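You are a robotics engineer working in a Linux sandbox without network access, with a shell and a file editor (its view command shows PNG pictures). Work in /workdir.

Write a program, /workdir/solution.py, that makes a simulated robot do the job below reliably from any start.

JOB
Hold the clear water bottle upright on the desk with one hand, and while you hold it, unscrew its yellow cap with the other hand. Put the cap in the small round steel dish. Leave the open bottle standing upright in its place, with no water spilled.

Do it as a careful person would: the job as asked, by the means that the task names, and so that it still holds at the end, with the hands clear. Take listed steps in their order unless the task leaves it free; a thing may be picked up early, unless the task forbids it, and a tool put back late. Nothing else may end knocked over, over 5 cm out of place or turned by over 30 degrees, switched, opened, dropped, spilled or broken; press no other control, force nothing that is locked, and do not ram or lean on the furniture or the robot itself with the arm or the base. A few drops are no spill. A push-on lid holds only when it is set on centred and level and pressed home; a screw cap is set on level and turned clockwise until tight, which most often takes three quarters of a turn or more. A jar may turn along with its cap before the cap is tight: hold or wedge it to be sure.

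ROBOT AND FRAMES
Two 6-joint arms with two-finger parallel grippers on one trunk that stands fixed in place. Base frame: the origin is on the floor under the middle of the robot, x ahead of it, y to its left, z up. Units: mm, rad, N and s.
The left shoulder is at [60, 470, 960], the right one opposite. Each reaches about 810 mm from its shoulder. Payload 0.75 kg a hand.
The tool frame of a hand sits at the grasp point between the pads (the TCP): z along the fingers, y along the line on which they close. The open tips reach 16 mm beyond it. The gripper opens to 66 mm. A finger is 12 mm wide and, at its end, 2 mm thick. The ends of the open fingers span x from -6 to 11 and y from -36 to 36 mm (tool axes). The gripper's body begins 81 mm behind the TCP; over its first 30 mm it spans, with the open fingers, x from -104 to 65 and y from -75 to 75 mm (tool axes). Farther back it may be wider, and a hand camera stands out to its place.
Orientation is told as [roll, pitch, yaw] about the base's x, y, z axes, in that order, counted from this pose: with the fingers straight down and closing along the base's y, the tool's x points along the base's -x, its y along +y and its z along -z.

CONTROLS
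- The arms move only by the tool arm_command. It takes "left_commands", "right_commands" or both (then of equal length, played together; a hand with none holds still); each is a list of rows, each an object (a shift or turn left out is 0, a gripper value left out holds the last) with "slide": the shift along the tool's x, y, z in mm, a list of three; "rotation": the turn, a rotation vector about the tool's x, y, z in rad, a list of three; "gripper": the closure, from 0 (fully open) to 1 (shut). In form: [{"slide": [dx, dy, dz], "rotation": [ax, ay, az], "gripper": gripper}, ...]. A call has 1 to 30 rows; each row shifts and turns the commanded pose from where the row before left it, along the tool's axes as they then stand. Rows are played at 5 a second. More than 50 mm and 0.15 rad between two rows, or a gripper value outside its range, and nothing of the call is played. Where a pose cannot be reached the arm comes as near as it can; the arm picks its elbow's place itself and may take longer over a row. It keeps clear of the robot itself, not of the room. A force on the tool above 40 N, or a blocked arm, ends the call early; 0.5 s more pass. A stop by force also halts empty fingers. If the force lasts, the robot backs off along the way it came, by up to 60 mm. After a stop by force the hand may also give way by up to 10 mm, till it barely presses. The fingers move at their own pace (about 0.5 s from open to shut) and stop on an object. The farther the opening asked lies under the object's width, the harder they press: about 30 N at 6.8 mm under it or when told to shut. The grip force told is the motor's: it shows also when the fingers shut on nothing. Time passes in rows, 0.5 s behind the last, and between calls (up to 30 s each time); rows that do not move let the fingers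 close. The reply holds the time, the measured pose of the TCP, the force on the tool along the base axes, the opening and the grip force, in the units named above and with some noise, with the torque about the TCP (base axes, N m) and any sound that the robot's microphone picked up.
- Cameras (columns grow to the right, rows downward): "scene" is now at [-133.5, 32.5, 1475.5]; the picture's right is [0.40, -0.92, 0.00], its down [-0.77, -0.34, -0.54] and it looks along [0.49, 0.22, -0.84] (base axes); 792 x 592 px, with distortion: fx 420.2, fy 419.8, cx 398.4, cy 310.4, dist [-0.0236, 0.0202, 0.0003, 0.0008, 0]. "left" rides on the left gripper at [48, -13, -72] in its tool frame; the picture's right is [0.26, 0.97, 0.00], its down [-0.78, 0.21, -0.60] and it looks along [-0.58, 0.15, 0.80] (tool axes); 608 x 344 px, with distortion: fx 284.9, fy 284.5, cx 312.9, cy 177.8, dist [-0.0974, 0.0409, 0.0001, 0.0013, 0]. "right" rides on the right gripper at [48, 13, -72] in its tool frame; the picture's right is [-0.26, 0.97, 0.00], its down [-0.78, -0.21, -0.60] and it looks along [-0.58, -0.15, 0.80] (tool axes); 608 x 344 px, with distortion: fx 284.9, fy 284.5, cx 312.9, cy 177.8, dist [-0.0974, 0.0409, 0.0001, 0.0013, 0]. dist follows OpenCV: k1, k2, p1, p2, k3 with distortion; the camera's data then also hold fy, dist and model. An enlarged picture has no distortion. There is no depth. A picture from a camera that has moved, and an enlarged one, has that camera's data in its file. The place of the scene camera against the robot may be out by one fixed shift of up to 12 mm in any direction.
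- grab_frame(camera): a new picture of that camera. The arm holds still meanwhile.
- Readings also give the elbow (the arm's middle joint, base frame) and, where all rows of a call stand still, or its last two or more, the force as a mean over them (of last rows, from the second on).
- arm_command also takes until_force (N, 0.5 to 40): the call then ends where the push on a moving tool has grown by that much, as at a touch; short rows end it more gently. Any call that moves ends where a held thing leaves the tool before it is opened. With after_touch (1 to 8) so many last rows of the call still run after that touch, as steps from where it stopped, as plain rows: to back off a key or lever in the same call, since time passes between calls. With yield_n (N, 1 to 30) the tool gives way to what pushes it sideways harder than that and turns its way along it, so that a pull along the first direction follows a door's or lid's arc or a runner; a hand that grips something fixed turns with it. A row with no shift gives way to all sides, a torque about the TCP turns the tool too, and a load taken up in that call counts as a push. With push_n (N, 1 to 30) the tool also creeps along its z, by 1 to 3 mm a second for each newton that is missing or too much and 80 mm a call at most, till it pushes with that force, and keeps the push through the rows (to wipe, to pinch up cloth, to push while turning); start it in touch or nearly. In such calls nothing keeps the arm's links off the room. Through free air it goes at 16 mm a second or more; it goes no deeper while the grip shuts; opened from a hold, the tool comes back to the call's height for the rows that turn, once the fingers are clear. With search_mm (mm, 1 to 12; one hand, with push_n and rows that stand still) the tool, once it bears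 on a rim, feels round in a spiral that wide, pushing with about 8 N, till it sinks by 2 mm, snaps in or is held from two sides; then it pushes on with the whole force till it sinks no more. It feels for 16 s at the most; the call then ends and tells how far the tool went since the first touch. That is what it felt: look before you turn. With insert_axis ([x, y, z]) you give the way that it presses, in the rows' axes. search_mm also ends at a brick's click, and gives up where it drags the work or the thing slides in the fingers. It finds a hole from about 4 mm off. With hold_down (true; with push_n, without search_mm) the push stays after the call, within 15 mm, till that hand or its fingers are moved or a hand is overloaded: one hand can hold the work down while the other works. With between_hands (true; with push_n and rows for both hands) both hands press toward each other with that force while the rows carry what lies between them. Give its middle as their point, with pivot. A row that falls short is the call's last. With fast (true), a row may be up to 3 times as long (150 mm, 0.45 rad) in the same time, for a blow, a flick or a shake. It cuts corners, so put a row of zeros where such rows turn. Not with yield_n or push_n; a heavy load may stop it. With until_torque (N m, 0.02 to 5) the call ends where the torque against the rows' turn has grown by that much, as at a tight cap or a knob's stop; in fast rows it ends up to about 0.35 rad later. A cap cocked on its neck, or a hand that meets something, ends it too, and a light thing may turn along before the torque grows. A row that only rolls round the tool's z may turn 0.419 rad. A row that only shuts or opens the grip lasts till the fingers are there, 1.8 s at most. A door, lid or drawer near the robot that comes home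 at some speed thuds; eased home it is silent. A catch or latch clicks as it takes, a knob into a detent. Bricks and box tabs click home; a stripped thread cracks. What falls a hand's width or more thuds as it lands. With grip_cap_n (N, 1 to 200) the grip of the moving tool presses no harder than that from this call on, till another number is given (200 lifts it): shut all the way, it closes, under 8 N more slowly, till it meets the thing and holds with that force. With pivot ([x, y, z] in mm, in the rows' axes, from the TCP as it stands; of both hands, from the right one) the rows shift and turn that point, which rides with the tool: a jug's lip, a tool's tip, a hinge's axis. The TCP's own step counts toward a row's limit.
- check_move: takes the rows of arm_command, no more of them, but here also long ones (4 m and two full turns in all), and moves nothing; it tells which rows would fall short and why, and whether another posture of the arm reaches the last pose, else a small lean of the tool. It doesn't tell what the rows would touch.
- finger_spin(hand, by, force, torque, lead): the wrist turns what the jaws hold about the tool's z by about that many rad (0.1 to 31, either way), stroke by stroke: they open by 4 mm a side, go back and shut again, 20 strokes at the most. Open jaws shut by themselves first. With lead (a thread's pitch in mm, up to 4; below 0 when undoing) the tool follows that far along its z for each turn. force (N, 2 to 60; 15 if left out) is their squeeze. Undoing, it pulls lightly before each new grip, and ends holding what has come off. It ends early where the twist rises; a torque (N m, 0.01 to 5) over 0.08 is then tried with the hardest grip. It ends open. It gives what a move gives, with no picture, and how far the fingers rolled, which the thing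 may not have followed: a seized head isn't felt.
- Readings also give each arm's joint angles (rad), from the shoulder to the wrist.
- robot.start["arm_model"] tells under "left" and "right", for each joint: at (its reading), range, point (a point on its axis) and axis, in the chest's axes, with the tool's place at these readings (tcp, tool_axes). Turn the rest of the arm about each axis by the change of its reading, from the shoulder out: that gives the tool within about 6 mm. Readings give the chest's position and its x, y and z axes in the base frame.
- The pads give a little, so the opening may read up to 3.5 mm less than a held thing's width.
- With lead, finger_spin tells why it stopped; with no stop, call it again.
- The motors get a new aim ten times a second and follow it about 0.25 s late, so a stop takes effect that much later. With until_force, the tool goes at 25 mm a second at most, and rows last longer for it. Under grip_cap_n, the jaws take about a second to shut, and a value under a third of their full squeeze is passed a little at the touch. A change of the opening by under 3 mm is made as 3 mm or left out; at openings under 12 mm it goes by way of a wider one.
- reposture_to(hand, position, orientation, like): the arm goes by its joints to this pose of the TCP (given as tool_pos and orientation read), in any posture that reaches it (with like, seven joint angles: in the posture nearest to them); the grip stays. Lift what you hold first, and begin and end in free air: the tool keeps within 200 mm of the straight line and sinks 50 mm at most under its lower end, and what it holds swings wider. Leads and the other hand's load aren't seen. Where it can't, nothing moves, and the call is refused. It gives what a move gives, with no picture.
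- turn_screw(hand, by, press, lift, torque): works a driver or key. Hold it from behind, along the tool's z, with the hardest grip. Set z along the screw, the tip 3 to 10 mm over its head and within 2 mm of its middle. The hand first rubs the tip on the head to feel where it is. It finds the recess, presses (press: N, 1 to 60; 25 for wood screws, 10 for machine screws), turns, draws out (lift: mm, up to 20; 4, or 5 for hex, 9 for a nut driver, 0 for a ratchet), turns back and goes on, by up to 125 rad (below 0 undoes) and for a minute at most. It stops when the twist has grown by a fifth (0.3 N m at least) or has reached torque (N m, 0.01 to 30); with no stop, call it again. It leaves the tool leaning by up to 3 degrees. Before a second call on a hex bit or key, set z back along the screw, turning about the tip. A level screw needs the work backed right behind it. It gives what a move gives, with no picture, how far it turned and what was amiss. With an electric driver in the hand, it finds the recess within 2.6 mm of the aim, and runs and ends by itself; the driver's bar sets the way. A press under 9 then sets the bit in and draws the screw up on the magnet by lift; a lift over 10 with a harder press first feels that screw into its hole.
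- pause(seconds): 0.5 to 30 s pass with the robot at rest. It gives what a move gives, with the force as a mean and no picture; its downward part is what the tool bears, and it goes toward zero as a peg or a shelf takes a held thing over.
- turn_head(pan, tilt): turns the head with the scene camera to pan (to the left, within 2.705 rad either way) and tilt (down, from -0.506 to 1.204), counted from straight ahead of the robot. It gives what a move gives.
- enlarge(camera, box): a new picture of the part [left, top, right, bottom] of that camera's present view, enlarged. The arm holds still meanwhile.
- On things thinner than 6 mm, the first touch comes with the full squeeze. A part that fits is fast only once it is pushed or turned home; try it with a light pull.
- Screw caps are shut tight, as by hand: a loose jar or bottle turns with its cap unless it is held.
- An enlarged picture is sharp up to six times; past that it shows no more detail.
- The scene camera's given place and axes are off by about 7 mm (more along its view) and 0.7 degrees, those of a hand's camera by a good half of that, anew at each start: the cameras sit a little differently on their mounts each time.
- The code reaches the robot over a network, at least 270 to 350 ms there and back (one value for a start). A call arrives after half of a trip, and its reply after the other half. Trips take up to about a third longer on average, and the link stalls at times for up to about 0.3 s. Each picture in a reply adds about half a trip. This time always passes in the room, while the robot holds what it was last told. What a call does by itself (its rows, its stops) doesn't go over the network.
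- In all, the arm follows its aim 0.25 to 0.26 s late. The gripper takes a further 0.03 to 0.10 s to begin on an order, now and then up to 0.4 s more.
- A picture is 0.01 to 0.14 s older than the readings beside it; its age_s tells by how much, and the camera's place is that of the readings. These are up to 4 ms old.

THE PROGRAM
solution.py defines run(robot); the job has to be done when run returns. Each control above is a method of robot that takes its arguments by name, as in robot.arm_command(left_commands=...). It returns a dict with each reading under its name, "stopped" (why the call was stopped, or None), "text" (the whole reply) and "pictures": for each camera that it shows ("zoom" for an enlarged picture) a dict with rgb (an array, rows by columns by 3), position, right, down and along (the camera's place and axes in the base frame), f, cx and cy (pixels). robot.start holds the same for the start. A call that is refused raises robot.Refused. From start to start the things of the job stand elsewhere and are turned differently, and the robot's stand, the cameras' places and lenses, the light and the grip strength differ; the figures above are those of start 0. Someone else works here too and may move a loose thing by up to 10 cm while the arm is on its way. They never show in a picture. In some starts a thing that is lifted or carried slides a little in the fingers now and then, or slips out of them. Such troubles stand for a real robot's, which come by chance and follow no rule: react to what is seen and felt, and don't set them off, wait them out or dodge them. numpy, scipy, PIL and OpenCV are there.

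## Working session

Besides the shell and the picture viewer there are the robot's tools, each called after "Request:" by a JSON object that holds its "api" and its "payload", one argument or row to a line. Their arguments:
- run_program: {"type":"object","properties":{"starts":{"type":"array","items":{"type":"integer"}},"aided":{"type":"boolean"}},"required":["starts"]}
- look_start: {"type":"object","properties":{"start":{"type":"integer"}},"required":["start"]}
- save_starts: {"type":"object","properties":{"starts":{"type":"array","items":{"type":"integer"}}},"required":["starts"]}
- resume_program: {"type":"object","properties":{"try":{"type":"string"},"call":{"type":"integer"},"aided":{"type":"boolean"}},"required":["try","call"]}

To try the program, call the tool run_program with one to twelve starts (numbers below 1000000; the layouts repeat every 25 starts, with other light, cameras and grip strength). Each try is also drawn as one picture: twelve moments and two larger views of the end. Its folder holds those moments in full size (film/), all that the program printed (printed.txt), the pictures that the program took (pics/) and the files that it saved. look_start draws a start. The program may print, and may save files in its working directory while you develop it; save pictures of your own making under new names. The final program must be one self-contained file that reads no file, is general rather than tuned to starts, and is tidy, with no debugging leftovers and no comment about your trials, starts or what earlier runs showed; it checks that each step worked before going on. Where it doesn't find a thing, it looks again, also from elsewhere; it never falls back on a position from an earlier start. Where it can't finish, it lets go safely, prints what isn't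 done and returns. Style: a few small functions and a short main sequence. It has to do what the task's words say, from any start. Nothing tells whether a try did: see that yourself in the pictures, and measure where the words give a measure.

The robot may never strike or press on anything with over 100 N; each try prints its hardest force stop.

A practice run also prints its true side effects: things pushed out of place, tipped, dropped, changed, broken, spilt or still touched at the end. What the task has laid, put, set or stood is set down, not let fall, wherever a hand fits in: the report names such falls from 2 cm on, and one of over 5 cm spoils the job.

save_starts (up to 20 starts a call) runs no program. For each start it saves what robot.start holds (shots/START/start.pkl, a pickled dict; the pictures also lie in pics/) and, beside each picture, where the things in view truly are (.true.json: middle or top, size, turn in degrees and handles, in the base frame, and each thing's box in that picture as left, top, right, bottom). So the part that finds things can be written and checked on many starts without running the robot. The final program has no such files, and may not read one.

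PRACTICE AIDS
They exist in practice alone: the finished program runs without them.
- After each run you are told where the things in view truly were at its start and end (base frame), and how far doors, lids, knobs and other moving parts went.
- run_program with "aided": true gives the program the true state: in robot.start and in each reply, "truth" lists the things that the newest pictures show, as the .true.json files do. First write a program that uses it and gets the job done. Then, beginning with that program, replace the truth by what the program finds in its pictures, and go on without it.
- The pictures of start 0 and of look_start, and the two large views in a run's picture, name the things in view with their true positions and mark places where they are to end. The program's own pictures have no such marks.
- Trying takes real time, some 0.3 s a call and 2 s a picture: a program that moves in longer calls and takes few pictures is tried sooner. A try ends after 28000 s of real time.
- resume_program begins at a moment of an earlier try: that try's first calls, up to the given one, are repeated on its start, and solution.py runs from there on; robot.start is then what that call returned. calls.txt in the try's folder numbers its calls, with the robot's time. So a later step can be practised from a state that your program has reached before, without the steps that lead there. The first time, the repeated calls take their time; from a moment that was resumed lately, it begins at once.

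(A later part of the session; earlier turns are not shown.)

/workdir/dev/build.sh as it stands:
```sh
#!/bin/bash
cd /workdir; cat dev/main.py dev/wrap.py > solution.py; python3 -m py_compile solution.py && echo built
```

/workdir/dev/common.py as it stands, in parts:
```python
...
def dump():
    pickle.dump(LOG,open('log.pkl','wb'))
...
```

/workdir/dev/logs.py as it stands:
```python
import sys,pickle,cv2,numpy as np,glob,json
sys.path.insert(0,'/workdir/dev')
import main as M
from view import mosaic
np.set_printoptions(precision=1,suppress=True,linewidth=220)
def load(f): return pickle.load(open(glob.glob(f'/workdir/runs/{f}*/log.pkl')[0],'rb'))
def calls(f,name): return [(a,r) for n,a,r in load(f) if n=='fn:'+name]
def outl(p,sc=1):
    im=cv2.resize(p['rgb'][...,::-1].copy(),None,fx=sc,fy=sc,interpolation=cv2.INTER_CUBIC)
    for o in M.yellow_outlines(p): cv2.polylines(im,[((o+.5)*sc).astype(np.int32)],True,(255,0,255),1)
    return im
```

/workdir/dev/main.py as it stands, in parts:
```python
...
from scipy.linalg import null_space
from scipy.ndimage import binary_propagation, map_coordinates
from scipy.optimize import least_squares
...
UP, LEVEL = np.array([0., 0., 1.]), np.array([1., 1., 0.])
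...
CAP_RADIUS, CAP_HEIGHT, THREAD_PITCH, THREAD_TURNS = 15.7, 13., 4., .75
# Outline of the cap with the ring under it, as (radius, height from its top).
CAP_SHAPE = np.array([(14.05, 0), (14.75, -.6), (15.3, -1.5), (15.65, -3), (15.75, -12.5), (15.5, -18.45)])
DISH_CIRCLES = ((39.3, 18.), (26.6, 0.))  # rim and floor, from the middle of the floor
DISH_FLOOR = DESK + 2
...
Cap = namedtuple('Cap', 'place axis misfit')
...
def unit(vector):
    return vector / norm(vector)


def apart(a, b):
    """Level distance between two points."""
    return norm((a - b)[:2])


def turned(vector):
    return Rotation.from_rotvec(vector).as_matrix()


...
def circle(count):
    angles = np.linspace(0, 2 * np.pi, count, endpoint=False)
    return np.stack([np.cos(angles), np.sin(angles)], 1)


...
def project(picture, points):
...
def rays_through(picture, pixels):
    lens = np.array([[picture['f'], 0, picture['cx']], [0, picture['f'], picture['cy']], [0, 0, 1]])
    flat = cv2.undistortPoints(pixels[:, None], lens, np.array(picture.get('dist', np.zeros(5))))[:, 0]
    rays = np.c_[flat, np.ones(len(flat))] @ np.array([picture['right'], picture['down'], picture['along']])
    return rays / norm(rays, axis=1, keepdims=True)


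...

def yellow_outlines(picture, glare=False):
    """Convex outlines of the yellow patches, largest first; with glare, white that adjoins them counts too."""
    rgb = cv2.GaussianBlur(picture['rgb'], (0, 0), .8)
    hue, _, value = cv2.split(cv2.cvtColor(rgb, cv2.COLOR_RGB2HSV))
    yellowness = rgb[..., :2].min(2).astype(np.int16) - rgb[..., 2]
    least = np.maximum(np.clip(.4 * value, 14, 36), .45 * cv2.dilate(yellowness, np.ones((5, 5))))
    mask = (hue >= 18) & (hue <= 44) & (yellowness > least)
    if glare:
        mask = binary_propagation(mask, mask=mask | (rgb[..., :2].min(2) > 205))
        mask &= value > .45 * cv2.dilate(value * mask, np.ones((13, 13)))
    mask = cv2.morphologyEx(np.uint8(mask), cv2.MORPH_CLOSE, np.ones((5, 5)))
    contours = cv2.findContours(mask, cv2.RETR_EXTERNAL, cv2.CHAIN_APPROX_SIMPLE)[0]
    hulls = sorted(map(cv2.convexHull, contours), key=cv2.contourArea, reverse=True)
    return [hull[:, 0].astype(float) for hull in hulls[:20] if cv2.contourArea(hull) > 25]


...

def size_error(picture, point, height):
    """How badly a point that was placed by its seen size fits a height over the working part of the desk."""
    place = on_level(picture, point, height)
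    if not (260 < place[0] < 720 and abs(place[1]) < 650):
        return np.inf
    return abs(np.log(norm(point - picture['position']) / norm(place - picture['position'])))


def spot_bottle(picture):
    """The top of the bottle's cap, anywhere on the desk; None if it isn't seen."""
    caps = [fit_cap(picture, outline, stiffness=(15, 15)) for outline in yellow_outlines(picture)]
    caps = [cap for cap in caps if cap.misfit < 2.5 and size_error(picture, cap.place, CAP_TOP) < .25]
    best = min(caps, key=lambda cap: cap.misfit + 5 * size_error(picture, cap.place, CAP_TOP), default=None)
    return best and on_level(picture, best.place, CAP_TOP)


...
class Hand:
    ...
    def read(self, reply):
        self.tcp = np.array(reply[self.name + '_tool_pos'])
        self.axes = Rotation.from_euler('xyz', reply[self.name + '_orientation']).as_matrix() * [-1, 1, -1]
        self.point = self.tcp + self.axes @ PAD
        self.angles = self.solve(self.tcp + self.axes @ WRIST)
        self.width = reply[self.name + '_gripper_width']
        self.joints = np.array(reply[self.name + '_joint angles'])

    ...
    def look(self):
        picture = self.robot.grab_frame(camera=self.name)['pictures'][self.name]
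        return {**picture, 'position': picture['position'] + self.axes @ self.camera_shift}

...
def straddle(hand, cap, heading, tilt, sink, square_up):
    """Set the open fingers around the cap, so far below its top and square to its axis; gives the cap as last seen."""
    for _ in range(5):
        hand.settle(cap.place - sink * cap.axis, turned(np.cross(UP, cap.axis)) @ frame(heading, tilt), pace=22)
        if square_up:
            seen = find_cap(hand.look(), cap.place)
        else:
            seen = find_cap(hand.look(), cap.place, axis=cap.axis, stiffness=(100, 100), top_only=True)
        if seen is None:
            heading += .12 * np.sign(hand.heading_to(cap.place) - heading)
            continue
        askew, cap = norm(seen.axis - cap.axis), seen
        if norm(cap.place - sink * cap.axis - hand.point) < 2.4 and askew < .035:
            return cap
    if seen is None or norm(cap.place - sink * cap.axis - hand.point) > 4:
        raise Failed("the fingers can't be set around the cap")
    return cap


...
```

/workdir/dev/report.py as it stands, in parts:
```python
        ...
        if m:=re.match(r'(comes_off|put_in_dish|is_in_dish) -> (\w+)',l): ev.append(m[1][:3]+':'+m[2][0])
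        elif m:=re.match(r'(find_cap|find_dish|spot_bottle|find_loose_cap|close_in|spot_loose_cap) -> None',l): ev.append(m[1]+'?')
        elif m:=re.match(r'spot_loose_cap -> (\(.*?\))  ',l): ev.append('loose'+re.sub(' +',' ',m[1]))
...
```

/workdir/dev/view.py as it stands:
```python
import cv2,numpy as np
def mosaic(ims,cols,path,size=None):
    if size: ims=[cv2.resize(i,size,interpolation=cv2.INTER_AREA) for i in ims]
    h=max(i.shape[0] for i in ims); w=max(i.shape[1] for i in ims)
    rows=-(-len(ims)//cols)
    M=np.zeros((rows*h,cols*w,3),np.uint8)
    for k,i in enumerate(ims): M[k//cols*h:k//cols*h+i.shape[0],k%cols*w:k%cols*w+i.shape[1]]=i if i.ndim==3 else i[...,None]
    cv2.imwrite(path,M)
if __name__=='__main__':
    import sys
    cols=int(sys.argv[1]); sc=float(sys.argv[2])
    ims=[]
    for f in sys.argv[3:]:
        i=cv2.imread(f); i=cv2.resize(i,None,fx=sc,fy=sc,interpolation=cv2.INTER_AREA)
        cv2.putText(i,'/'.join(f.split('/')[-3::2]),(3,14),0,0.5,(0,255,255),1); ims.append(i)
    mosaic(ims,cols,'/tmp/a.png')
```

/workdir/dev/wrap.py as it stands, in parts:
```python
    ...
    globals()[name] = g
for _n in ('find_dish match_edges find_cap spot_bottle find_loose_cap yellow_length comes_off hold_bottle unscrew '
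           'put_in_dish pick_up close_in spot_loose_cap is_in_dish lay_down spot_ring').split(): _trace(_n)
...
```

View /tmp/a.png

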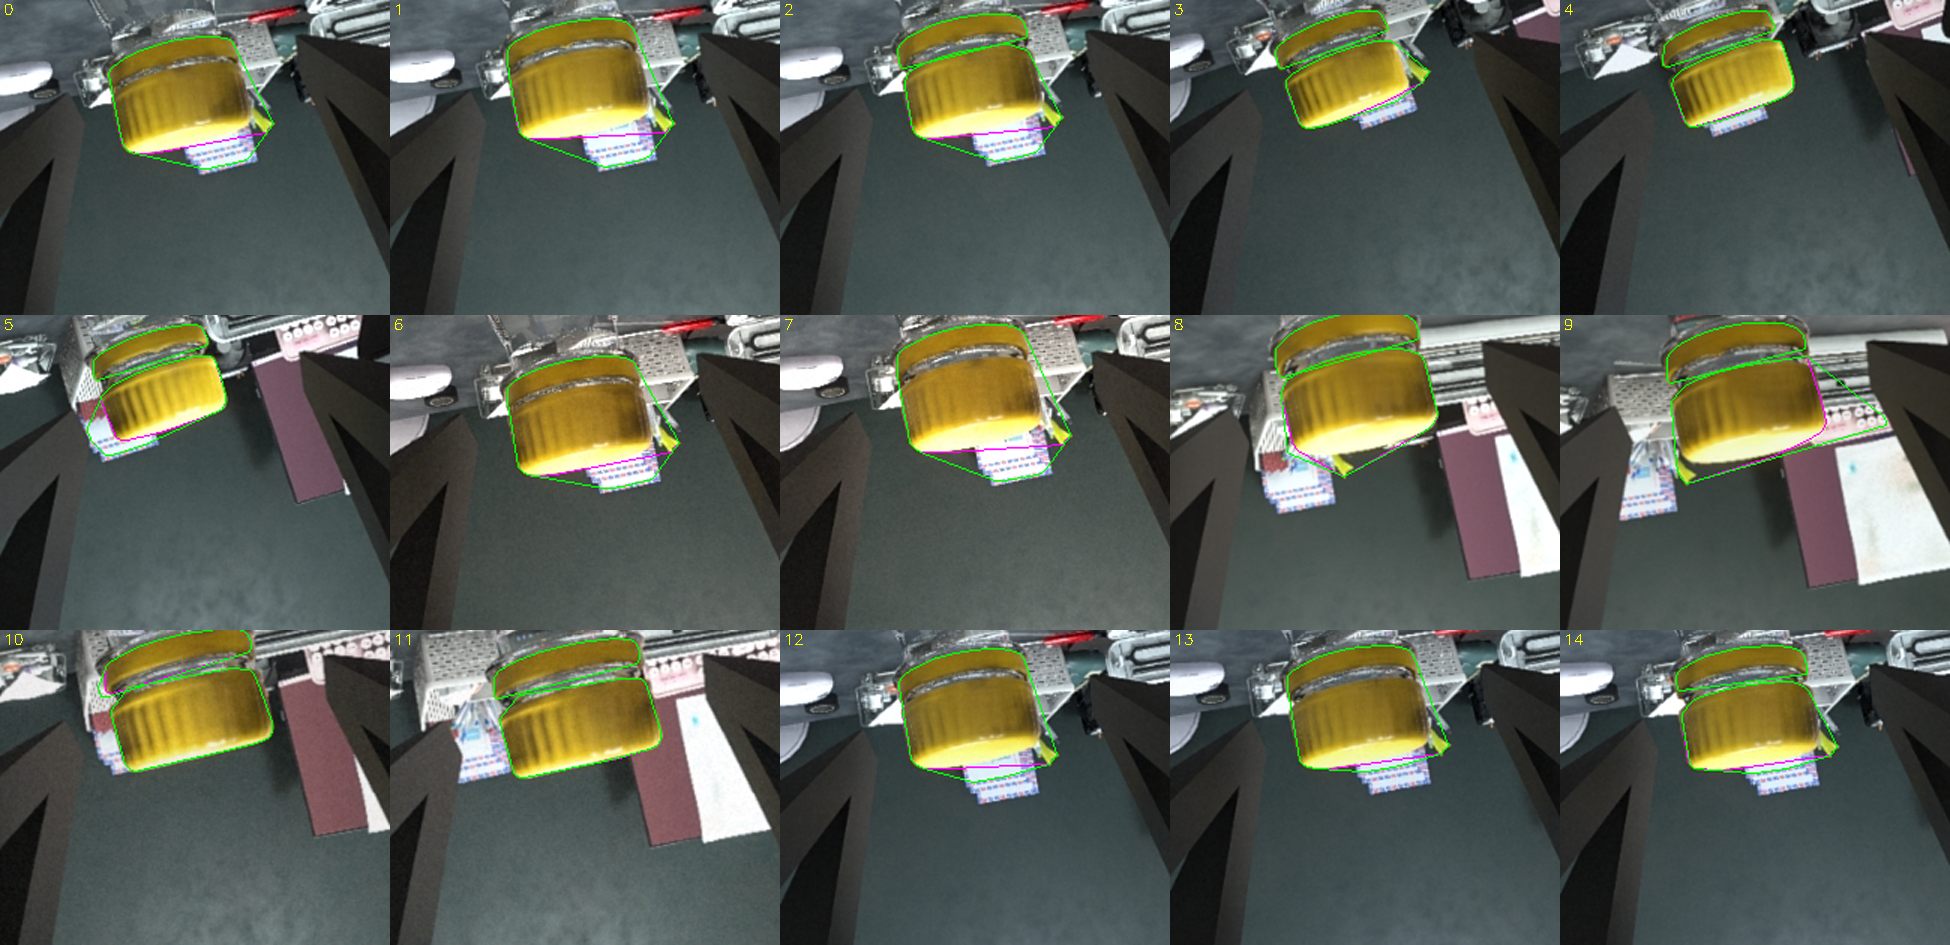

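```bash
cd /workdir && cat > /tmp/q2.py <<'E'
from logs import *
from main import *
import multiprocessing as mp
def masks(picture):
    rgb = cv2.GaussianBlur(picture['rgb'], (0, 0), .8)
    hue, _, value = cv2.split(cv2.cvtColor(rgb, cv2.COLOR_RGB2HSV))
    yellowness = rgb[..., :2].min(2).astype(np.int16) - rgb[..., 2]
    least = np.maximum(np.clip(.4 * value, 14, 36), .45 * cv2.dilate(yellowness, np.ones((5, 5))))
    mask = (hue >= 18) & (hue <= 44) & (yellowness > least)
    g = binary_propagation(mask, mask=mask | (rgb[..., :2].min(2) > 205))
    g &= value > .45 * cv2.dilate(value * g, np.ones((13, 13)))
    cl=lambda m: cv2.morphologyEx(np.uint8(m), cv2.MORPH_CLOSE, np.ones((5, 5)))
    def trim(m):
        depth = cv2.distanceTransform(m, cv2.DIST_L2, 5); reach = depth.max() / 3
        return m & (cv2.distanceTransform(np.uint8(depth <= reach), cv2.DIST_L2, 5) < 1.5 * reach)
    return cl(mask), cl(g), trim(cl(mask))
def outlines(mask):
    contours = cv2.findContours(mask, cv2.RETR_EXTERNAL, cv2.CHAIN_APPROX_SIMPLE)[0]
    hulls = sorted(map(cv2.convexHull, contours), key=cv2.contourArea, reverse=True)
    return [hull[:, 0].astype(float) for hull in hulls[:4] if cv2.contourArea(hull) > 25]
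def fit2(picture, outline, axis=UP, stiffness=(1.5, 30), top_only=False, w=.1):
    ways, rays = circle(48), rays_through(picture, outline)
    distance = 2.2 * CAP_RADIUS / norm(rays[:, None] - rays, axis=2).max()
    guess = picture['position'] + distance * unit(rays.mean(0)) - axis * CAP_SHAPE[-1, 1] / 2
    sideways = unit(np.cross(axis, rays.mean(0)))
    leans = np.array([sideways, np.cross(axis, sideways)])
    body = CAP_SHAPE[:, 1, None, None] * axis + CAP_SHAPE[:, 0, None, None] * (ways @ leans)
    low=(np.arange(6)==5)[:,None,None]*axis
    footward = unit(project(picture, guess - axis) - project(picture, guess))
    used = ways[ways @ footward < .55] if top_only else ways
    seen = (outline @ used.T).max(0)
    def misfit(pose):
        spin = turned(np.cross(axis, pose[3:5] @ leans))
        extent = (project(picture, pose[:3] + (body-low*pose[5]).reshape(-1,3) @ spin.T) @ used.T).max(0)
        return np.r_[(extent - seen) * distance / picture['f'], pose[3:] * (*stiffness,w)]
    pose = np.r_[guess, 0, 0, 0]
    for loss, scale in (('soft_l1', 1.), ('cauchy', .1 + distance / 1500)):
        fit = least_squares(misfit, pose, x_scale=[1, 1, 1, .03, .03,1], loss=loss, f_scale=scale, max_nfev=20)
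        pose = fit.x
    return Cap(pose[:3], unit(axis + pose[3:5] @ leans), np.percentile(np.abs(fit.fun[:-3]), 75)),pose[5]
def one(d):
    out=[]
    for n,a,r in pickle.load(open(d+'/log.pkl','rb')):
        if n!='fn:find_cap': continue
        p,near,k=a[0],a[1],a[-1]
        ok=lambda c: apart(c.place,near)<140 and abs((c.place-near)[2])<45
        res={}
        for vi,m in enumerate(masks(p)):
            os_=outlines(m)
            for w in (100,.1):
                cs=[fit2(p,o,w=w,**k) for o in os_]; cs=[c for c in cs if ok(c[0])]
                res[vi,w]=min(cs,key=lambda c:c[0].misfit,default=None)
        kind='stroke' if 'axis' in k else 'side' if k else 'square'
        out.append((d.split('/')[-1],kind,near,np.linalg.norm(p['position']-near),res))
    return out
if __name__=='__main__':
    ds=sorted(glob.glob('/workdir/runs/01[6789]*')+glob.glob('/workdir/runs/020*'))
    with mp.Pool() as P: R=sum(P.map(one,ds),[])
    pickle.dump(R,open('/tmp/fits.pkl','wb')); print(len(R))
E
nproc; cp /tmp/q2.py dev/fits.py; OMP_NUM_THREADS=1 OPENBLAS_NUM_THREADS=1 timeout 570 dev/py dev/fits.py
```

```text
2
664
```

```bash
cd /workdir && cat > /tmp/q3.py <<'E'
from logs import *
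from main import Cap
np.set_printoptions(precision=2)
R=pickle.load(open('/tmp/fits.pkl','rb'))
def best(res,keys): return min((res[k] for k in keys if res[k]),key=lambda c:c[0].misfit,default=None)
old=[(0,100),(1,100)]; 
for name,new in (('free',[(0,.1),(1,.1)]),('free+trim',[(0,.1),(1,.1),(2,.1)]),('trim only',[(2,.1)])):
  for kind in ('side','square','stroke'):
   for far in (0,1):
    S=[r for r in R if r[1]==kind and (r[3]>130)==far]
    if not S: continue
    o=[best(r[4],old) for r in S]; n=[best(r[4],new) for r in S]
    mo=np.array([c[0].misfit if c else 9 for c in o]); mn=np.array([c[0].misfit if c else 9 for c in n])
    g=[(a,b) for a,b in zip(o,n) if a and b and a[0].misfit<.35]
    d=np.array([np.linalg.norm(a[0].place-b[0].place) for a,b in g]); ax=np.degrees([np.linalg.norm(a[0].axis-b[0].axis) for a,b in g])
    print(name,kind,far,len(S),'old>.5/1',(mo>.5).sum(),(mo>1).sum(),'new',(mn>.5).sum(),(mn>1).sum(),'d',np.percentile(d,[50,90,99,100]),'ax',np.percentile(ax,[50,90,100]))
print()
for r in R:
    o=best(r[4],old); n=best(r[4],[(0,.1),(1,.1),(2,.1)])
    if r[1]!='side' and (not o or o[0].misfit>.6):
        f=lambda c: f'{c[0].misfit:.2f} {(c[0].place-r[2]).round(1)} L{c[1]:.1f}' if c else None
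        print(r[0],r[1],int(r[3]),f(o),'|',f(n),[k for k in r[4] if r[4][k] is n])
E
dev/py /tmp/q3.py
```

```text
free side 0 91 old>.5/1 0 0 new 0 0 d [1.66 2.32 2.76 2.76] ax [3.16 5.31 7.33]
free side 1 169 old>.5/1 31 16 new 23 21 d [2.43 5.66 7.38 8.01] ax [0.64 3.62 5.19]
free square 0 199 old>.5/1 7 6 new 1 0 d [0.45 1.43 4.09 5.45] ax [0.27 1.99 8.2 ]
free square 1 48 old>.5/1 3 0 new 1 0 d [1.03 2.83 4.42 4.49] ax [ 0.41  6.46 16.15]
free stroke 0 157 old>.5/1 38 19 new 15 5 d [ 0.33  1.08  9.83 10.15] ax [0.   0.02 5.14]
free+trim side 0 91 old>.5/1 0 0 new 0 0 d [1.62 2.47 2.75 2.76] ax [3.16 5.33 7.33]
free+trim side 1 169 old>.5/1 31 16 new 23 21 d [2.49 5.66 7.38 8.01] ax [0.62 3.6  5.19]
free+trim square 0 199 old>.5/1 7 6 new 0 0 d [ 0.46  1.43  5.13 10.22] ax [0.27 2.13 9.17]
free+trim square 1 48 old>.5/1 3 0 new 0 0 d [1.03 2.83 4.42 4.49] ax [ 0.41  6.46 16.15]
free+trim stroke 0 157 old>.5/1 38 19 new 2 1 d [ 0.35  1.18  9.83 10.15] ax [0.   0.02 5.14]
trim only side 0 91 old>.5/1 0 0 new 0 0 d [1.66 2.41 2.96 3.24] ax [3.4  5.33 7.08]
trim only side 1 169 old>.5/1 31 16 new 32 30 d [2.49 5.77 7.03 8.01] ax [0.7  3.6  5.19]
trim only square 0 199 old>.5/1 7 6 new 14 2 d [ 0.52  1.78  6.76 10.22] ax [ 0.46  3.48 12.17]
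trim only square 1 48 old>.5/1 3 0 new 19 13 d [ 1.91 21.23 33.87 36.51] ax [ 2.3  16.01 32.83]
trim only stroke 0 157 old>.5/1 38 19 new 4 1 d [ 0.37  1.27  2.36 10.62] ax [0.   0.02 2.67]

017_start10 stroke 100 1.55 [-5.3  1.   6.3] L-0.0 | 0.47 [0.5 1.  1.4] L-4.4 [(2, 0.1)]
017_start10 stroke 99 1.18 [-8.8  0.7  4.3] L0.0 | 0.24 [0.7 0.2 1.1] L-5.3 [(2, 0.1)]
017_start10 stroke 98 1.08 [-4.5  1.4  4.5] L-0.0 | 0.29 [-8.8 -0.4  4. ] L-5.1 [(1, 0.1)]
017_start10 stroke 98 0.73 [6.1 1.8 1.4] L-0.0 | 0.52 [1.6 0.5 1.2] L-5.2 [(0, 0.1)]
017_start10 stroke 99 0.74 [-2.8 -0.7 -0.2] L-0.0 | 0.26 [-5.8 -1.7 -0.4] L-5.3 [(2, 0.1)]
017_start10 stroke 98 0.77 [-0.7 -0.4  0.1] L-0.0 | 0.33 [-2.6 -0.8 -0. ] L-5.4 [(1, 0.1)]
017_start21 stroke 101 0.79 [-2.8 -2.8  1.9] L-0.0 | 0.40 [-0.6 -2.9  2. ] L-5.6 [(0, 0.1)]
017_start21 stroke 100 0.64 [ 2.6  0.  -0.2] L-0.0 | 0.35 [ 3.7 -0.  -0.2] L-5.6 [(1, 0.1)]
017_start24 stroke 92 0.75 [8.5 1.  0.3] L-0.0 | 0.35 [ 3.  -0.5  0.8] L-5.3 [(0, 0.1)]
017_start24 stroke 91 0.62 [-2.3 -1.1  0.2] L-0.0 | 0.16 [-5.1 -2.2  0.3] L-4.9 [(1, 0.1)]
017_start24 stroke 91 0.66 [-0.2  0.2 -0.2] L-0.0 | 0.35 [-2.8 -0.6  0.1] L-4.8 [(0, 0.1)]
018_start118 square 154 0.61 [-1.2  1.9  3.5] L-0.0 | 0.47 [-1.2  0.2  5.8] L-4.3 [(2, 0.1)]
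019_start44 stroke 87 1.18 [5.8 1.1 1. ] L-0.0 | 0.33 [1.3 0.7 1.3] L-5.6 [(0, 0.1)]
019_start44 stroke 87 1.05 [4.9 0.7 2.3] L-0.0 | 0.31 [2.2 0.1 2.4] L-5.4 [(0, 0.1)]
019_start44 stroke 87 0.64 [1.9 0.3 3.9] L-0.0 | 0.39 [3.1 0.6 3.8] L-5.5 [(0, 0.1)]
019_start44 stroke 88 0.68 [-0.5  0.  -0.3] L-0.0 | 0.16 [-0.6 -0.1 -0.3] L-5.3 [(0, 0.1)]
020_start205 square 97 1.05 [-3.2 -2.2  5.4] L-0.0 | 0.16 [ 3.7 -1.8  3.2] L0.2 [(2, 0.1)]
020_start205 stroke 98 1.84 [-4.7  1.8  8.3] L-0.0 | 0.33 [ 0.5 -0.1  1. ] L-4.4 [(2, 0.1)]
020_start205 stroke 100 0.70 [ 0.9 -0.2  0.8] L0.0 | 0.12 [2.  0.1 0.7] L-1.5 [(2, 0.1)]
020_start205 stroke 99 1.52 [-6.2  2.5  5.1] L-0.0 | 0.31 [-11.7   0.5   4. ] L-5.4 [(0, 0.1)]
020_start205 stroke 98 0.74 [-4.4  0.1  1.4] L-0.0 | 0.31 [-4.6 -0.3  1.2] L-5.4 [(0, 0.1)]
020_start205 stroke 98 2.28 [ 8.1 -0.1 -2.2] L-0.0 | 1.17 [11.2  0.6 -3.5] L-5.7 [(2, 0.1)]
020_start205 stroke 99 1.15 [20.6  0.8 -3.2] L-0.0 | 0.34 [15.2  1.3 -4.7] L-5.7 [(1, 0.1)]
020_start205 stroke 98 1.04 [20.2  1.1 -4.3] L-0.0 | 0.28 [15.   0.8 -5.2] L-5.5 [(0, 0.1)]
020_start205 square 99 1.93 [-2.4 13.8  3.2] L-0.0 | 0.10 [-1.3  4.3  1. ] L-5.7 [(1, 0.1)]
020_start205 square 99 1.42 [ 0.2 15.8  3. ] L-0.0 | 0.10 [-1.1  3.7  0.9] L-5.6 [(0, 0.1)]
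020_start205 square 98 1.42 [ 0.7 13.8  3.8] L-0.0 | 0.11 [-1.3  4.5  1.1] L-5.6 [(0, 0.1)]
020_start205 square 100 1.96 [ 2.7 10.4  3.5] L-0.0 | 0.15 [-1.1  4.8  0.9] L-5.7 [(0, 0.1)]
020_start205 square 98 0.97 [12.8  4.2  4. ] L-0.0 | 0.27 [6.5 2.5 2.6] L-4.5 [(2, 0.1)]
020_start205 stroke 99 2.10 [9.2 3.3 3.6] L-0.0 | 0.21 [6.6 2.5 0.7] L-5.3 [(2, 0.1)]
020_start205 stroke 98 0.86 [6.7 2.6 0.5] L-0.0 | 0.25 [6.1 2.2 0.3] L-5.4 [(2, 0.1)]
020_start205 stroke 99 1.05 [6.2 2.2 0. ] L-0.0 | 0.27 [ 3.4  1.1 -0.2] L-4.3 [(0, 0.1)]
020_start205 stroke 97 1.07 [3.7 0.6 1.7] L-0.0 | 0.28 [ 0.1 -0.1  1.2] L-5.5 [(2, 0.1)]
020_start205 stroke 98 1.00 [2.2 0.5 0.9] L-0.0 | 0.18 [ 0.4 -0.1  0.8] L-4.8 [(2, 0.1)]
020_start205 stroke 99 1.16 [ 2.  -0.5  3.5] L0.0 | 0.36 [-0.2 -1.1  0.6] L-4.9 [(2, 0.1)]
020_start205 stroke 98 1.04 [-4.5 -2.2  0.3] L0.0 | 0.22 [-2.2 -1.3  0.1] L-5.5 [(2, 0.1)]
020_start205 stroke 96 1.47 [ 1.  -0.1 -0. ] L-0.0 | 0.34 [-2.3 -1.5 -0.6] L-5.5 [(2, 0.1)]
020_start210 square 95 1.31 [-2.  -0.5  6.5] L-0.0 | 0.14 [ 2.9 -0.3  5.1] L0.3 [(2, 0.1)]
020_start210 stroke 96 1.98 [-7.4  1.9  8.1] L-0.0 | 0.30 [1.8 0.6 0.6] L-2.1 [(2, 0.1)]
020_start223 stroke 90 0.78 [-0.2  0.2  0.7] L0.0 | 0.15 [0.6 0.4 0.6] L-5.1 [(2, 0.1)]
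020_start223 stroke 89 1.07 [5.2 1.4 1.5] L-0.0 | 0.28 [1.4 0.4 0.4] L-5.5 [(2, 0.1)]
020_start223 stroke 89 2.02 [ 3.1 -1.9  7.4] L-0.0 | 0.26 [-1.7 -2.3  3. ] L-4.6 [(2, 0.1)]
020_start223 stroke 88 0.62 [0.8 0.9 0.3] L-0.0 | 0.20 [1.4 1.3 0.2] L-5.4 [(0, 0.1)]
```

```bash
cd /workdir && python3 - <<'E'
s=open('dev/fits.py').read()
s=s.replace("np.percentile(np.abs(fit.fun[:-3]), 75)),pose[5]","np.minimum(np.abs(fit.fun[:-3]),2).mean()),pose[5]")
s=s.replace("for w in (100,.1):","for w in (100,.1) if 0 else (.1,):")
s=s.replace("        ok=lambda","        if np.linalg.norm(p['position']-near)>130 or (k and 'axis' not in k): continue\n        ok=lambda")
s=s.replace("os_=outlines(m)","os_=outlines(m)[:2]")
s=s.replace("np.linalg.norm(p['position']-near),res))","np.linalg.norm(p['position']-near),res,r,p))")
s=s.replace('/tmp/fits.pkl','/tmp/fits2.pkl')
open('dev/fits2.py','w').write(s)
E
OMP_NUM_THREADS=1 OPENBLAS_NUM_THREADS=1 timeout 570 dev/py dev/fits2.py
cat > /tmp/q4.py <<'E'
from logs import *
from main import Cap
np.set_printoptions(precision=1)
R=pickle.load(open('/tmp/fits2.pkl','rb'))
ims=[]; ms=[]
for run,kind,near,dist,res,old,p in R:
    cs=[res[i,.1] for i in range(3)]
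    b=min((c for c in cs if c),key=lambda c:c[0].misfit); ms.append(b[0].misfit)
    good=[c for c in cs if c and c[0].misfit<b[0].misfit+.12]
    spread=max(np.linalg.norm(c[0].place-b[0].place) for c in good)
    if spread>2.5 or b[0].misfit>.42 or (old and old[2]<.35 and np.linalg.norm(old[0]-b[0].place)>2.5):
        f=lambda c: f'{c[0].misfit:.2f}{c[0].place-near}L{c[1]:.0f}' if c else None
        print(len(ims),run[4:],kind,*map(f,cs),'old',old and f'{old[2]:.2f}{old[0]-near}')
        im=p['rgb'][...,::-1].copy(); c=M.project(p,near).astype(int)
        ax=b[0].axis; s=M.null_space([ax]).T
        for r,h in ((14.05,0),(15.75,-12.5)): cv2.polylines(im,[np.int32(M.project(p,b[0].place+h*ax+r*M.circle(40)@s))],True,(255,0,255),1)
        im=im[max(c[1]-80,0):c[1]+70,max(c[0]-100,0):c[0]+100]
        im=cv2.resize(im,None,fx=1.3,fy=1.3,interpolation=cv2.INTER_CUBIC); cv2.putText(im,str(len(ims)),(3,14),0,.5,(0,255,255),1); ims.append(im)
print(np.percentile(ms,[50,90,99,100]).round(2).tolist())
mosaic(ims,7,'/tmp/a.png')
E
dev/py /tmp/q4.py | sed -E 's/ +/ /g'
```

```text
356
0 start12 square 0.28[-2.7 -2.2 -0.6]L-1 0.25[-2.6 0.8 -0.7]L-0 0.28[-2.7 -2.2 -0.6]L-1 old 0.39[-2.8 -0.5 -0.7]
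1 start22 square 0.19[ 1.5 -1. -2. ]L2 0.48[ 2.5 -0.2 20.5]L26 0.19[ 1.5 -1. -2. ]L2 old 0.24[-1.6 -1.3 -1.4]
2 start22 square 0.19[ 4.6 -0.2 -0.1]L3 1.00[-5.9 -3.1 13.9]L10 0.19[ 4.6 -0.2 -0.1]L3 old 0.29[-0.3 -0.7 0.8]
3 start10 square 0.27[0.4 3.3 1.2]L1 0.37[-0.2 -0.5 1.5]L-1 0.22[-0.3 0.5 1.4]L-3 old 0.36[-0.3 0.7 1.4]
4 start10 square 0.45[-10.1 -0.3 2.6]L-1 0.50[-9.2 -0.2 2.7]L-0 0.20[0.9 0.5 0.1]L1 old 0.35[-9. -0.1 2.7]
5 start10 stroke 0.69[-7.6 0.3 4.8]L-4 0.36[-8.8 -0.4 4. ]L-5 0.30[2.5 0.2 2. ]L-5 old None
6 start24 square 0.26[ 0.2 4.3 -1.3]L2 0.34[-1. 3.4 -0.2]L2 0.26[-0.8 1.6 -0.8]L0 old 0.36[-0.9 0.8 -0.9]
7 start100 square 0.11[ 4.3 4.7 12.4]L1 0.74[-19.6 0.7 19.1]L-4 0.11[ 4.3 4.7 12.4]L1 old 0.10[ 1.8 4. 12.4]
8 start44 stroke 0.26[ 1. -0. 0.6]L-6 0.19[-8.5 -4.1 1.4]L-3 0.26[ 1. -0. 0.6]L-6 old 0.21[ 0.7 -0.1 0.6]
9 start205 stroke 0.39[-9.6 0.1 4.7]L-5 1.05[-2.4 1.8 7.5]L-4 0.28[0.9 0.8 1.8]L-5 old 0.39[-9.3 0.1 4.7]
10 start205 stroke 0.37[-4.6 -0.3 1.2]L-5 0.56[-3.5 0.1 1.6]L-4 0.40[10.1 0.4 -2.4]L-5 old 0.74[-4.4 0.1 1.4]
11 start205 stroke 0.81[ 3.9 -0.2 -2. ]L-6 0.82[ 3.9 -0.2 -2. ]L-6 0.68[11.2 0.6 -3.5]L-6 old None
12 start205 square 0.25[1.2 4.1 0.1]L3 0.43[0.8 0.4 2.2]L2 0.23[1. 4.2 0.1]L-3 old 0.34[ 0.9 0.6 -0.1]
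13 start205 square 0.25[0.2 3.6 0.4]L2 0.26[0.3 4.3 0.3]L2 0.27[0. 3.6 0.4]L-5 old 0.29[-0.1 0.6 -0.1]
14 start205 square 0.07[-8.5 -3.7 -1.6]L2 0.07[-8.5 -3.7 -1.6]L2 0.32[-8.4 -3.7 -1.6]L-2 old 0.20[-11.9 -4.5 -1.1]
15 start205 square 0.09[4. 1.3 0.4]L3 0.75[-18.8 -10.6 6. ]L1 0.20[4.8 1.1 0. ]L-4 old 0.33[-1.3 0.1 0.5]
16 start223 stroke 0.19[2.5 0. 2.6]L1 0.38[-7.4 -3.4 4.7]L-1 0.16[2.7 0.7 2.5]L-6 old 0.26[-6.9 -3.2 4.7]
[0.16, 0.27, 0.37, 0.68]
```

View /tmp/a.png

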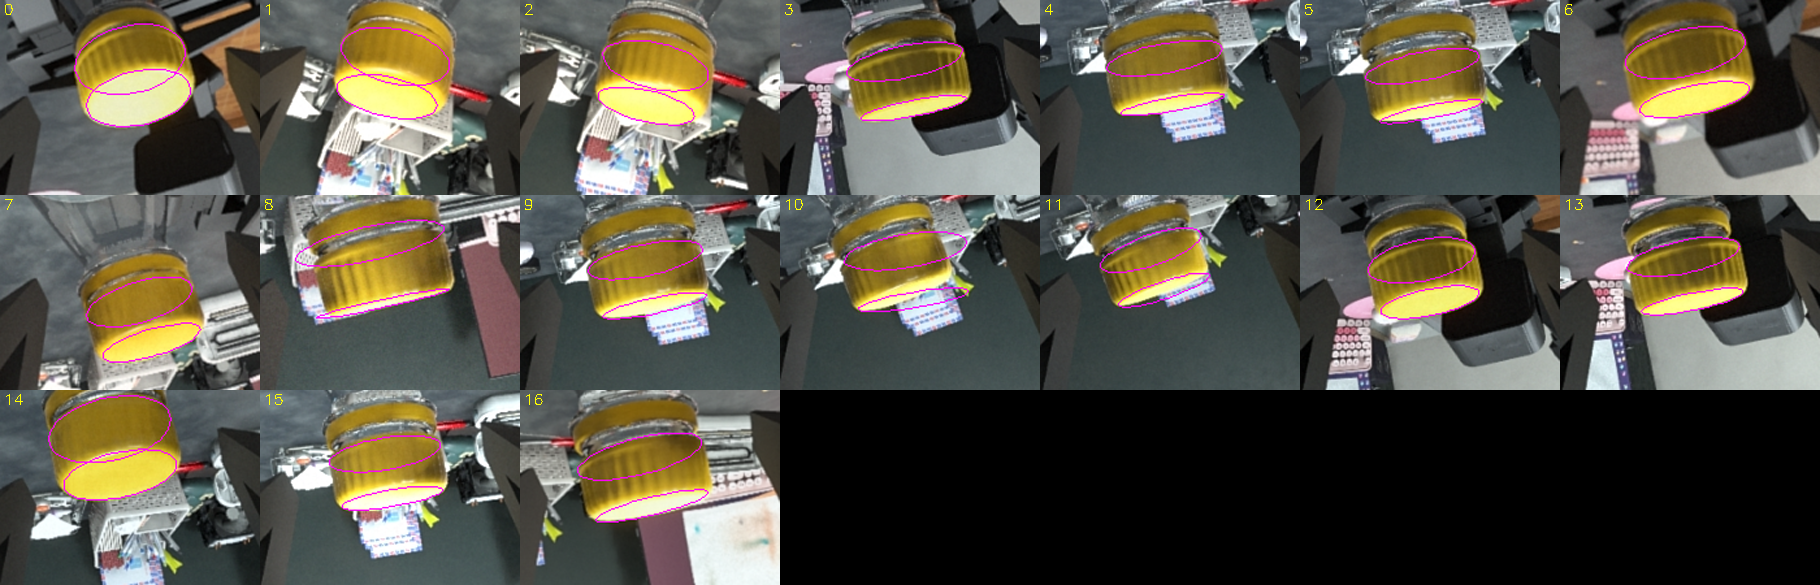

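```bash
cd /workdir && python3 - <<'E'
p='dev/main.py'; s=open(p).read()
def rep(a,b):
    global s
    assert s.count(a)==1,(s.count(a),a)
    s=s.replace(a,b)
a=s.index('def yellow_outlines'); b=s.index('def size_error')
s=s[:a]+'''def yellow_outlines(picture, glare=False, trim=False):
    """Convex outlines of the yellow patches, largest first.

    With glare, white that adjoins them counts too. With trim, spurs from things behind them are cut off.
    """
    rgb = cv2.GaussianBlur(picture['rgb'], (0, 0), .8)
    hue, _, value = cv2.split(cv2.cvtColor(rgb, cv2.COLOR_RGB2HSV))
    yellowness = rgb[..., :2].min(2).astype(np.int16) - rgb[..., 2]
    least = np.maximum(np.clip(.4 * value, 14, 36), .45 * cv2.dilate(yellowness, np.ones((5, 5))))
    mask = (hue >= 18) & (hue <= 44) & (yellowness > least)
    if glare:
        mask = binary_propagation(mask, mask=mask | (rgb[..., :2].min(2) > 205))
        mask &= value > .45 * cv2.dilate(value * mask, np.ones((13, 13)))
    mask = cv2.morphologyEx(np.uint8(mask), cv2.MORPH_CLOSE, np.ones((5, 5)))
    if trim:
        depth = distance_transform_edt(mask)
        mask &= distance_transform_edt(depth <= depth.max() / 3) < depth.max() / 2
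    contours = cv2.findContours(mask, cv2.RETR_EXTERNAL, cv2.CHAIN_APPROX_SIMPLE)[0]
    hulls = sorted(map(cv2.convexHull, contours), key=cv2.contourArea, reverse=True)
    return [hull[:, 0].astype(float) for hull in hulls[:20] if cv2.contourArea(hull) > 25]


def fit_cap(picture, outline, shape=CAP_AND_RING, axis=UP, stiffness=(1.5, 30), top_only=False):
    """Pose in which the cap on the bottle has this outline.

    The stiffness holds the axis near the given one, against leaning sideways and toward the camera.
    """
    ways, rays = circle(48), rays_through(picture, outline)
    distance = 2.2 * CAP_RADIUS / norm(rays[:, None] - rays, axis=2).max()
    guess = picture['position'] + distance * unit(rays.mean(0)) - axis * shape[-1, 1] / 2
    sideways = unit(np.cross(axis, rays.mean(0)))
    leans = np.array([sideways, np.cross(axis, sideways)])
    body = (shape[:, 1, None, None] * axis + shape[:, 0, None, None] * (ways @ leans)).reshape(-1, 3)
    footward = unit(project(picture, guess - axis) - project(picture, guess))
    used = ways[ways @ footward < .55] if top_only else ways
    seen = (outline @ used.T).max(0)

    def misfit(pose):
        spin = turned(np.cross(axis, pose[3:] @ leans))
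        extent = (project(picture, pose[:3] + body @ spin.T) @ used.T).max(0)
        return np.r_[(extent - seen) * distance / picture['f'], pose[3:] * stiffness]

    pose = np.r_[guess, 0, 0]
    for loss, scale in (('soft_l1', 1.), ('cauchy', .1 + distance / 1500)):
        fit = least_squares(misfit, pose, x_scale=[1, 1, 1, .03, .03], loss=loss, f_scale=scale, max_nfev=20)
        pose = fit.x
    return Cap(pose[:3], unit(axis + pose[3:] @ leans), np.abs(fit.fun[:-2]).mean())


def find_cap(picture, near, **how):
    """The cap on the bottle, close to a given place; None if it isn't seen."""
    outlines = yellow_outlines(picture)[:4] + yellow_outlines(picture, glare=True)[:4]
    caps = [fit_cap(picture, outline, **how) for outline in outlines]
    caps = [cap for cap in caps if cap.misfit < .9 and apart(cap.place, near) < 140 and abs((cap.place - near)[2]) < 45]
    return min(caps, key=lambda cap: cap.misfit, default=None)


def refind_cap(picture, near, **how):
    """The cap between the open fingers, where it may show apart from its ring; None if it isn't seen."""
    outlines = [outline for way in ({}, {'glare': True}, {'trim': True}) for outline in yellow_outlines(picture, **way)[:1]]
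    caps = [fit_cap(picture, outline, shape, **how) for outline in outlines for shape in (CAP_AND_RING, CAP_ALONE)]
    caps = [cap for cap in caps if cap.misfit < .9 and norm(cap.place - near) < 30]
    return min(caps, key=lambda cap: cap.misfit + norm(cap.place - near) / 80, default=None)


'''+s[b:]
rep('''# Outline of the cap with the ring under it, as (radius, height from its top).
CAP_SHAPE = np.array([(14.05, 0), (14.75, -.6), (15.3, -1.5), (15.65, -3), (15.75, -12.5), (15.5, -18.45)])
''','''# Outline of the cap, and of the cap with the ring under it, as (radius, height from its top).
CAP_ALONE = np.array([(14.05, 0), (14.75, -.6), (15.3, -1.5), (15.65, -3), (15.75, -12.8)])
CAP_AND_RING = np.r_[CAP_ALONE, [(15.5, -18.45)]]
''')
rep("import binary_propagation, map_coordinates","import binary_propagation, distance_transform_edt, map_coordinates")
rep("seen = find_cap(hand.look(), cap.place)\n","seen = refind_cap(hand.look(), cap.place)\n")
rep("seen = find_cap(hand.look(), cap.place, axis","seen = refind_cap(hand.look(), cap.place, axis")
open(p,'w').write(s)
E
sed -i "s/find_dish match_edges find_cap /find_dish match_edges find_cap refind_cap /" dev/wrap.py
sed -i "s/(find_cap|find_dish|/(find_cap|refind_cap|find_dish|/" dev/report.py
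cat > dev/fits3.py <<'E'
from logs import *
import multiprocessing as mp
def one(d):
    out=[]
    for n,a,r in pickle.load(open(d+'/log.pkl','rb')):
        if n in('fn:find_cap','fn:refind_cap'):
            p,near,k=a[0],a[1],a[-1]; dist=np.linalg.norm(p['position']-near)
            close=not(dist>130 or (k and 'axis' not in k))
            c=(M.refind_cap if close else M.find_cap)(p,near,**k)
            out.append((d.split('/')[-1],('stroke' if k else 'square') if close else 'side' if k else 'above',near,c and tuple(c),r,p))
        if n=='fn:spot_bottle':
            out.append((d.split('/')[-1],'spot',None,M.spot_bottle(a[0]),r,None))
    return out
if __name__=='__main__':
    ds=sorted(glob.glob('/workdir/runs/01[6789]*')+glob.glob('/workdir/runs/020*'))
    with mp.Pool() as P: R=sum(P.map(one,ds),[])
    pickle.dump(R,open('/tmp/fits3.pkl','wb')); print(len(R))
E
OMP_NUM_THREADS=1 OPENBLAS_NUM_THREADS=1 timeout 570 dev/py dev/fits3.py
cat > /tmp/q4.py <<'E'
from logs import *
R=pickle.load(open('/tmp/fits3.pkl','rb'))
ims=[]
for kind in ('side','above','square','stroke'):
    S=[r for r in R if r[1]==kind]
    print(kind,len(S),'None old/new',sum(r[4] is None for r in S),sum(r[3] is None for r in S),np.percentile([r[3][2] for r in S if r[3]],[50,90,99,100]).round(2).tolist())
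S=[r for r in R if r[1]=='spot']; print('spot',len(S),[(r[0],r[3],r[4]) for r in S if (r[3] is None)!=(r[4] is None) or r[3] is not None and np.linalg.norm(r[3]-r[4])>3])
for run,kind,near,new,old,p in R:
    if kind=='spot' or (new is None and old is None and kind=='side'): continue
    if new is None or old is None or new[2]>.5 and kind!='side' or np.linalg.norm(old[0]-new[0])>3:
        f=lambda c: f'{c[2]:.2f}{c[0]-near}' if c else None
        print(len(ims),run[4:],kind,f(new),'old',f(old))
        im=p['rgb'][...,::-1].copy(); c=M.project(p,near).astype(int)
        if new:
          ax=new[1]; s=M.null_space([ax]).T
          for r,h in ((14.05,0),(15.75,-12.5)): cv2.polylines(im,[np.int32(M.project(p,new[0]+h*ax+r*M.circle(40)@s))],True,(255,0,255),1)
        im=im[max(c[1]-70,0):c[1]+60,max(c[0]-90,0):c[0]+90]
        im=cv2.resize(im,None,fx=1.1,fy=1.1,interpolation=cv2.INTER_CUBIC); cv2.putText(im,str(len(ims)),(3,14),0,.5,(0,255,255),1); ims.append(im)
mosaic(ims,9,'/tmp/a.png')
E
dev/py /tmp/q4.py | sed -E 's/ +/ /g'
```

```text
744
side 260 None old/new 15 26 [0.18, 0.29, 0.78, 0.85]
above 48 None old/new 4 0 [0.23, 0.3, 0.4, 0.44]
square 199 None old/new 6 0 [0.18, 0.28, 0.33, 0.65]
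stroke 157 None old/new 19 0 [0.16, 0.28, 0.45, 0.73]
spot 80 []
0 start1 above 0.31[13.8 21.6 4.8] old None
1 start1 above 0.19[12.1 21.2 7.6] old None
2 start1 above 0.20[12.1 22.3 8.6] old None
3 start10 square 0.27[-0.2 -1. 1. ] old 0.45[0.1 2. 1.2]
4 start11 above 0.32[21. 11.4 -4.8] old 0.81[19.8 8.6 1.1]
5 start12 above 0.26[-10.3 -5.7 -0.5] old None
6 start10 square 0.22[-1. 0.2 -0. ] old 0.35[-9. -0.1 2.7]
7 start10 stroke 0.30[0.3 1. 1.4] old None
8 start10 stroke 0.21[1. 0.3 1.1] old None
9 start10 stroke 0.31[2.6 0.3 2. ] old None
10 start10 stroke 0.32[1.8 0.5 1.2] old 0.73[6.1 1.8 1.4]
11 start24 stroke 0.23[ 3.5 -0.4 0.8] old 0.75[8.5 1. 0.3]
12 start24 stroke 0.11[-5.2 -2.2 0.3] old 0.62[-2.3 -1.1 0.2]
13 start133 side None old 0.57[24.7 -3.6 -4.2]
14 start133 side None old 0.68[23.2 -1.9 -4.7]
15 start133 side None old 0.91[23.8 -1.2 -4.4]
16 start133 side None old 0.79[22.7 -1.2 -4.8]
17 start133 side None old 0.64[24.6 -3.8 -3.7]
18 start133 side None old 0.52[24.8 -4.2 -3.7]
19 start133 side 0.76[-25.6 43.5 -11.1] old 0.63[ 1.1 -3.9 0.6]
20 start32 square 0.65[ 0.3 -0.2 -0. ] old 0.29[ 0.3 -0.5 0.3]
21 start36 side None old 0.62[-19.3 -17.5 -2.7]
22 start36 side None old 0.65[-16.1 -22.6 -0.8]
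23 start36 side None old 0.63[-20.9 -13.9 -2.7]
24 start36 side 0.84[-14.3 32.2 -11. ] old None
25 start36 side None old 0.53[-18.7 -18.5 -1.7]
26 start36 side None old 0.74[-19.8 -16.8 -2.5]
27 start36 side None old 0.66[-18.1 -19.3 -1.5]
28 start39 above 0.29[-1.2 -2.6 2. ] old 0.25[-2.5 -7.4 4.3]
29 start44 stroke 0.24[1.1 0.7 1.3] old None
30 start44 stroke 0.19[2.5 0.2 2.5] old None
31 start204 side 0.26[15. 0.8 9.4] old 0.24[12.7 5.5 8.1]
32 start205 square 0.11[ 3.1 -1.9 3.3] old None
33 start205 stroke 0.23[ 0.3 -0.1 1. ] old None
34 start205 stroke 0.22[1.5 0.8 0.9] old None
35 start205 stroke 0.28[1.2 0.9 1.7] old 0.39[-9.3 0.1 4.7]
36 start205 stroke 0.38[11.7 0.5 -2.6] old 0.74[-4.4 0.1 1.4]
37 start205 stroke 0.73[11.6 0.6 -3.5] old None
38 start205 stroke 0.29[14.8 1.1 -4.7] old None
39 start205 stroke 0.23[15.1 0.8 -5.2] old None
40 start205 square 0.10[-1.3 4.7 1. ] old None
41 start205 square 0.10[-1.1 4.1 1. ] old None
42 start205 square 0.10[-1.2 4.9 1.1] old None
43 start205 square 0.13[-1. 5.2 1.2] old None
44 start205 square 0.23[4.5 1.8 2.7] old 0.97[12.8 4.2 4. ]
45 start205 stroke 0.18[7. 2.6 0.7] old None
46 start205 stroke 0.23[ 3.2 1. -0.5] old None
47 start205 stroke 0.28[ 0.5 -0.1 1.2] old None
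48 start205 stroke 0.26[-0.3 -1.1 0.6] old None
49 start205 stroke 0.20[-1.9 -1.3 0.1] old None
50 start205 stroke 0.18[-2.1 -1.4 -0.6] old None
51 start210 square 0.14[ 2.2 -0.4 5.1] old None
52 start210 stroke 0.24[-0.3 0.5 0.7] old None
53 start223 stroke 0.27[1.8 0.5 0.3] old None
54 start223 stroke 0.50[-0.7 -2.4 3.3] old None
55 start223 stroke 0.16[2.9 0.9 2.5] old 0.26[-6.9 -3.2 4.7]
```

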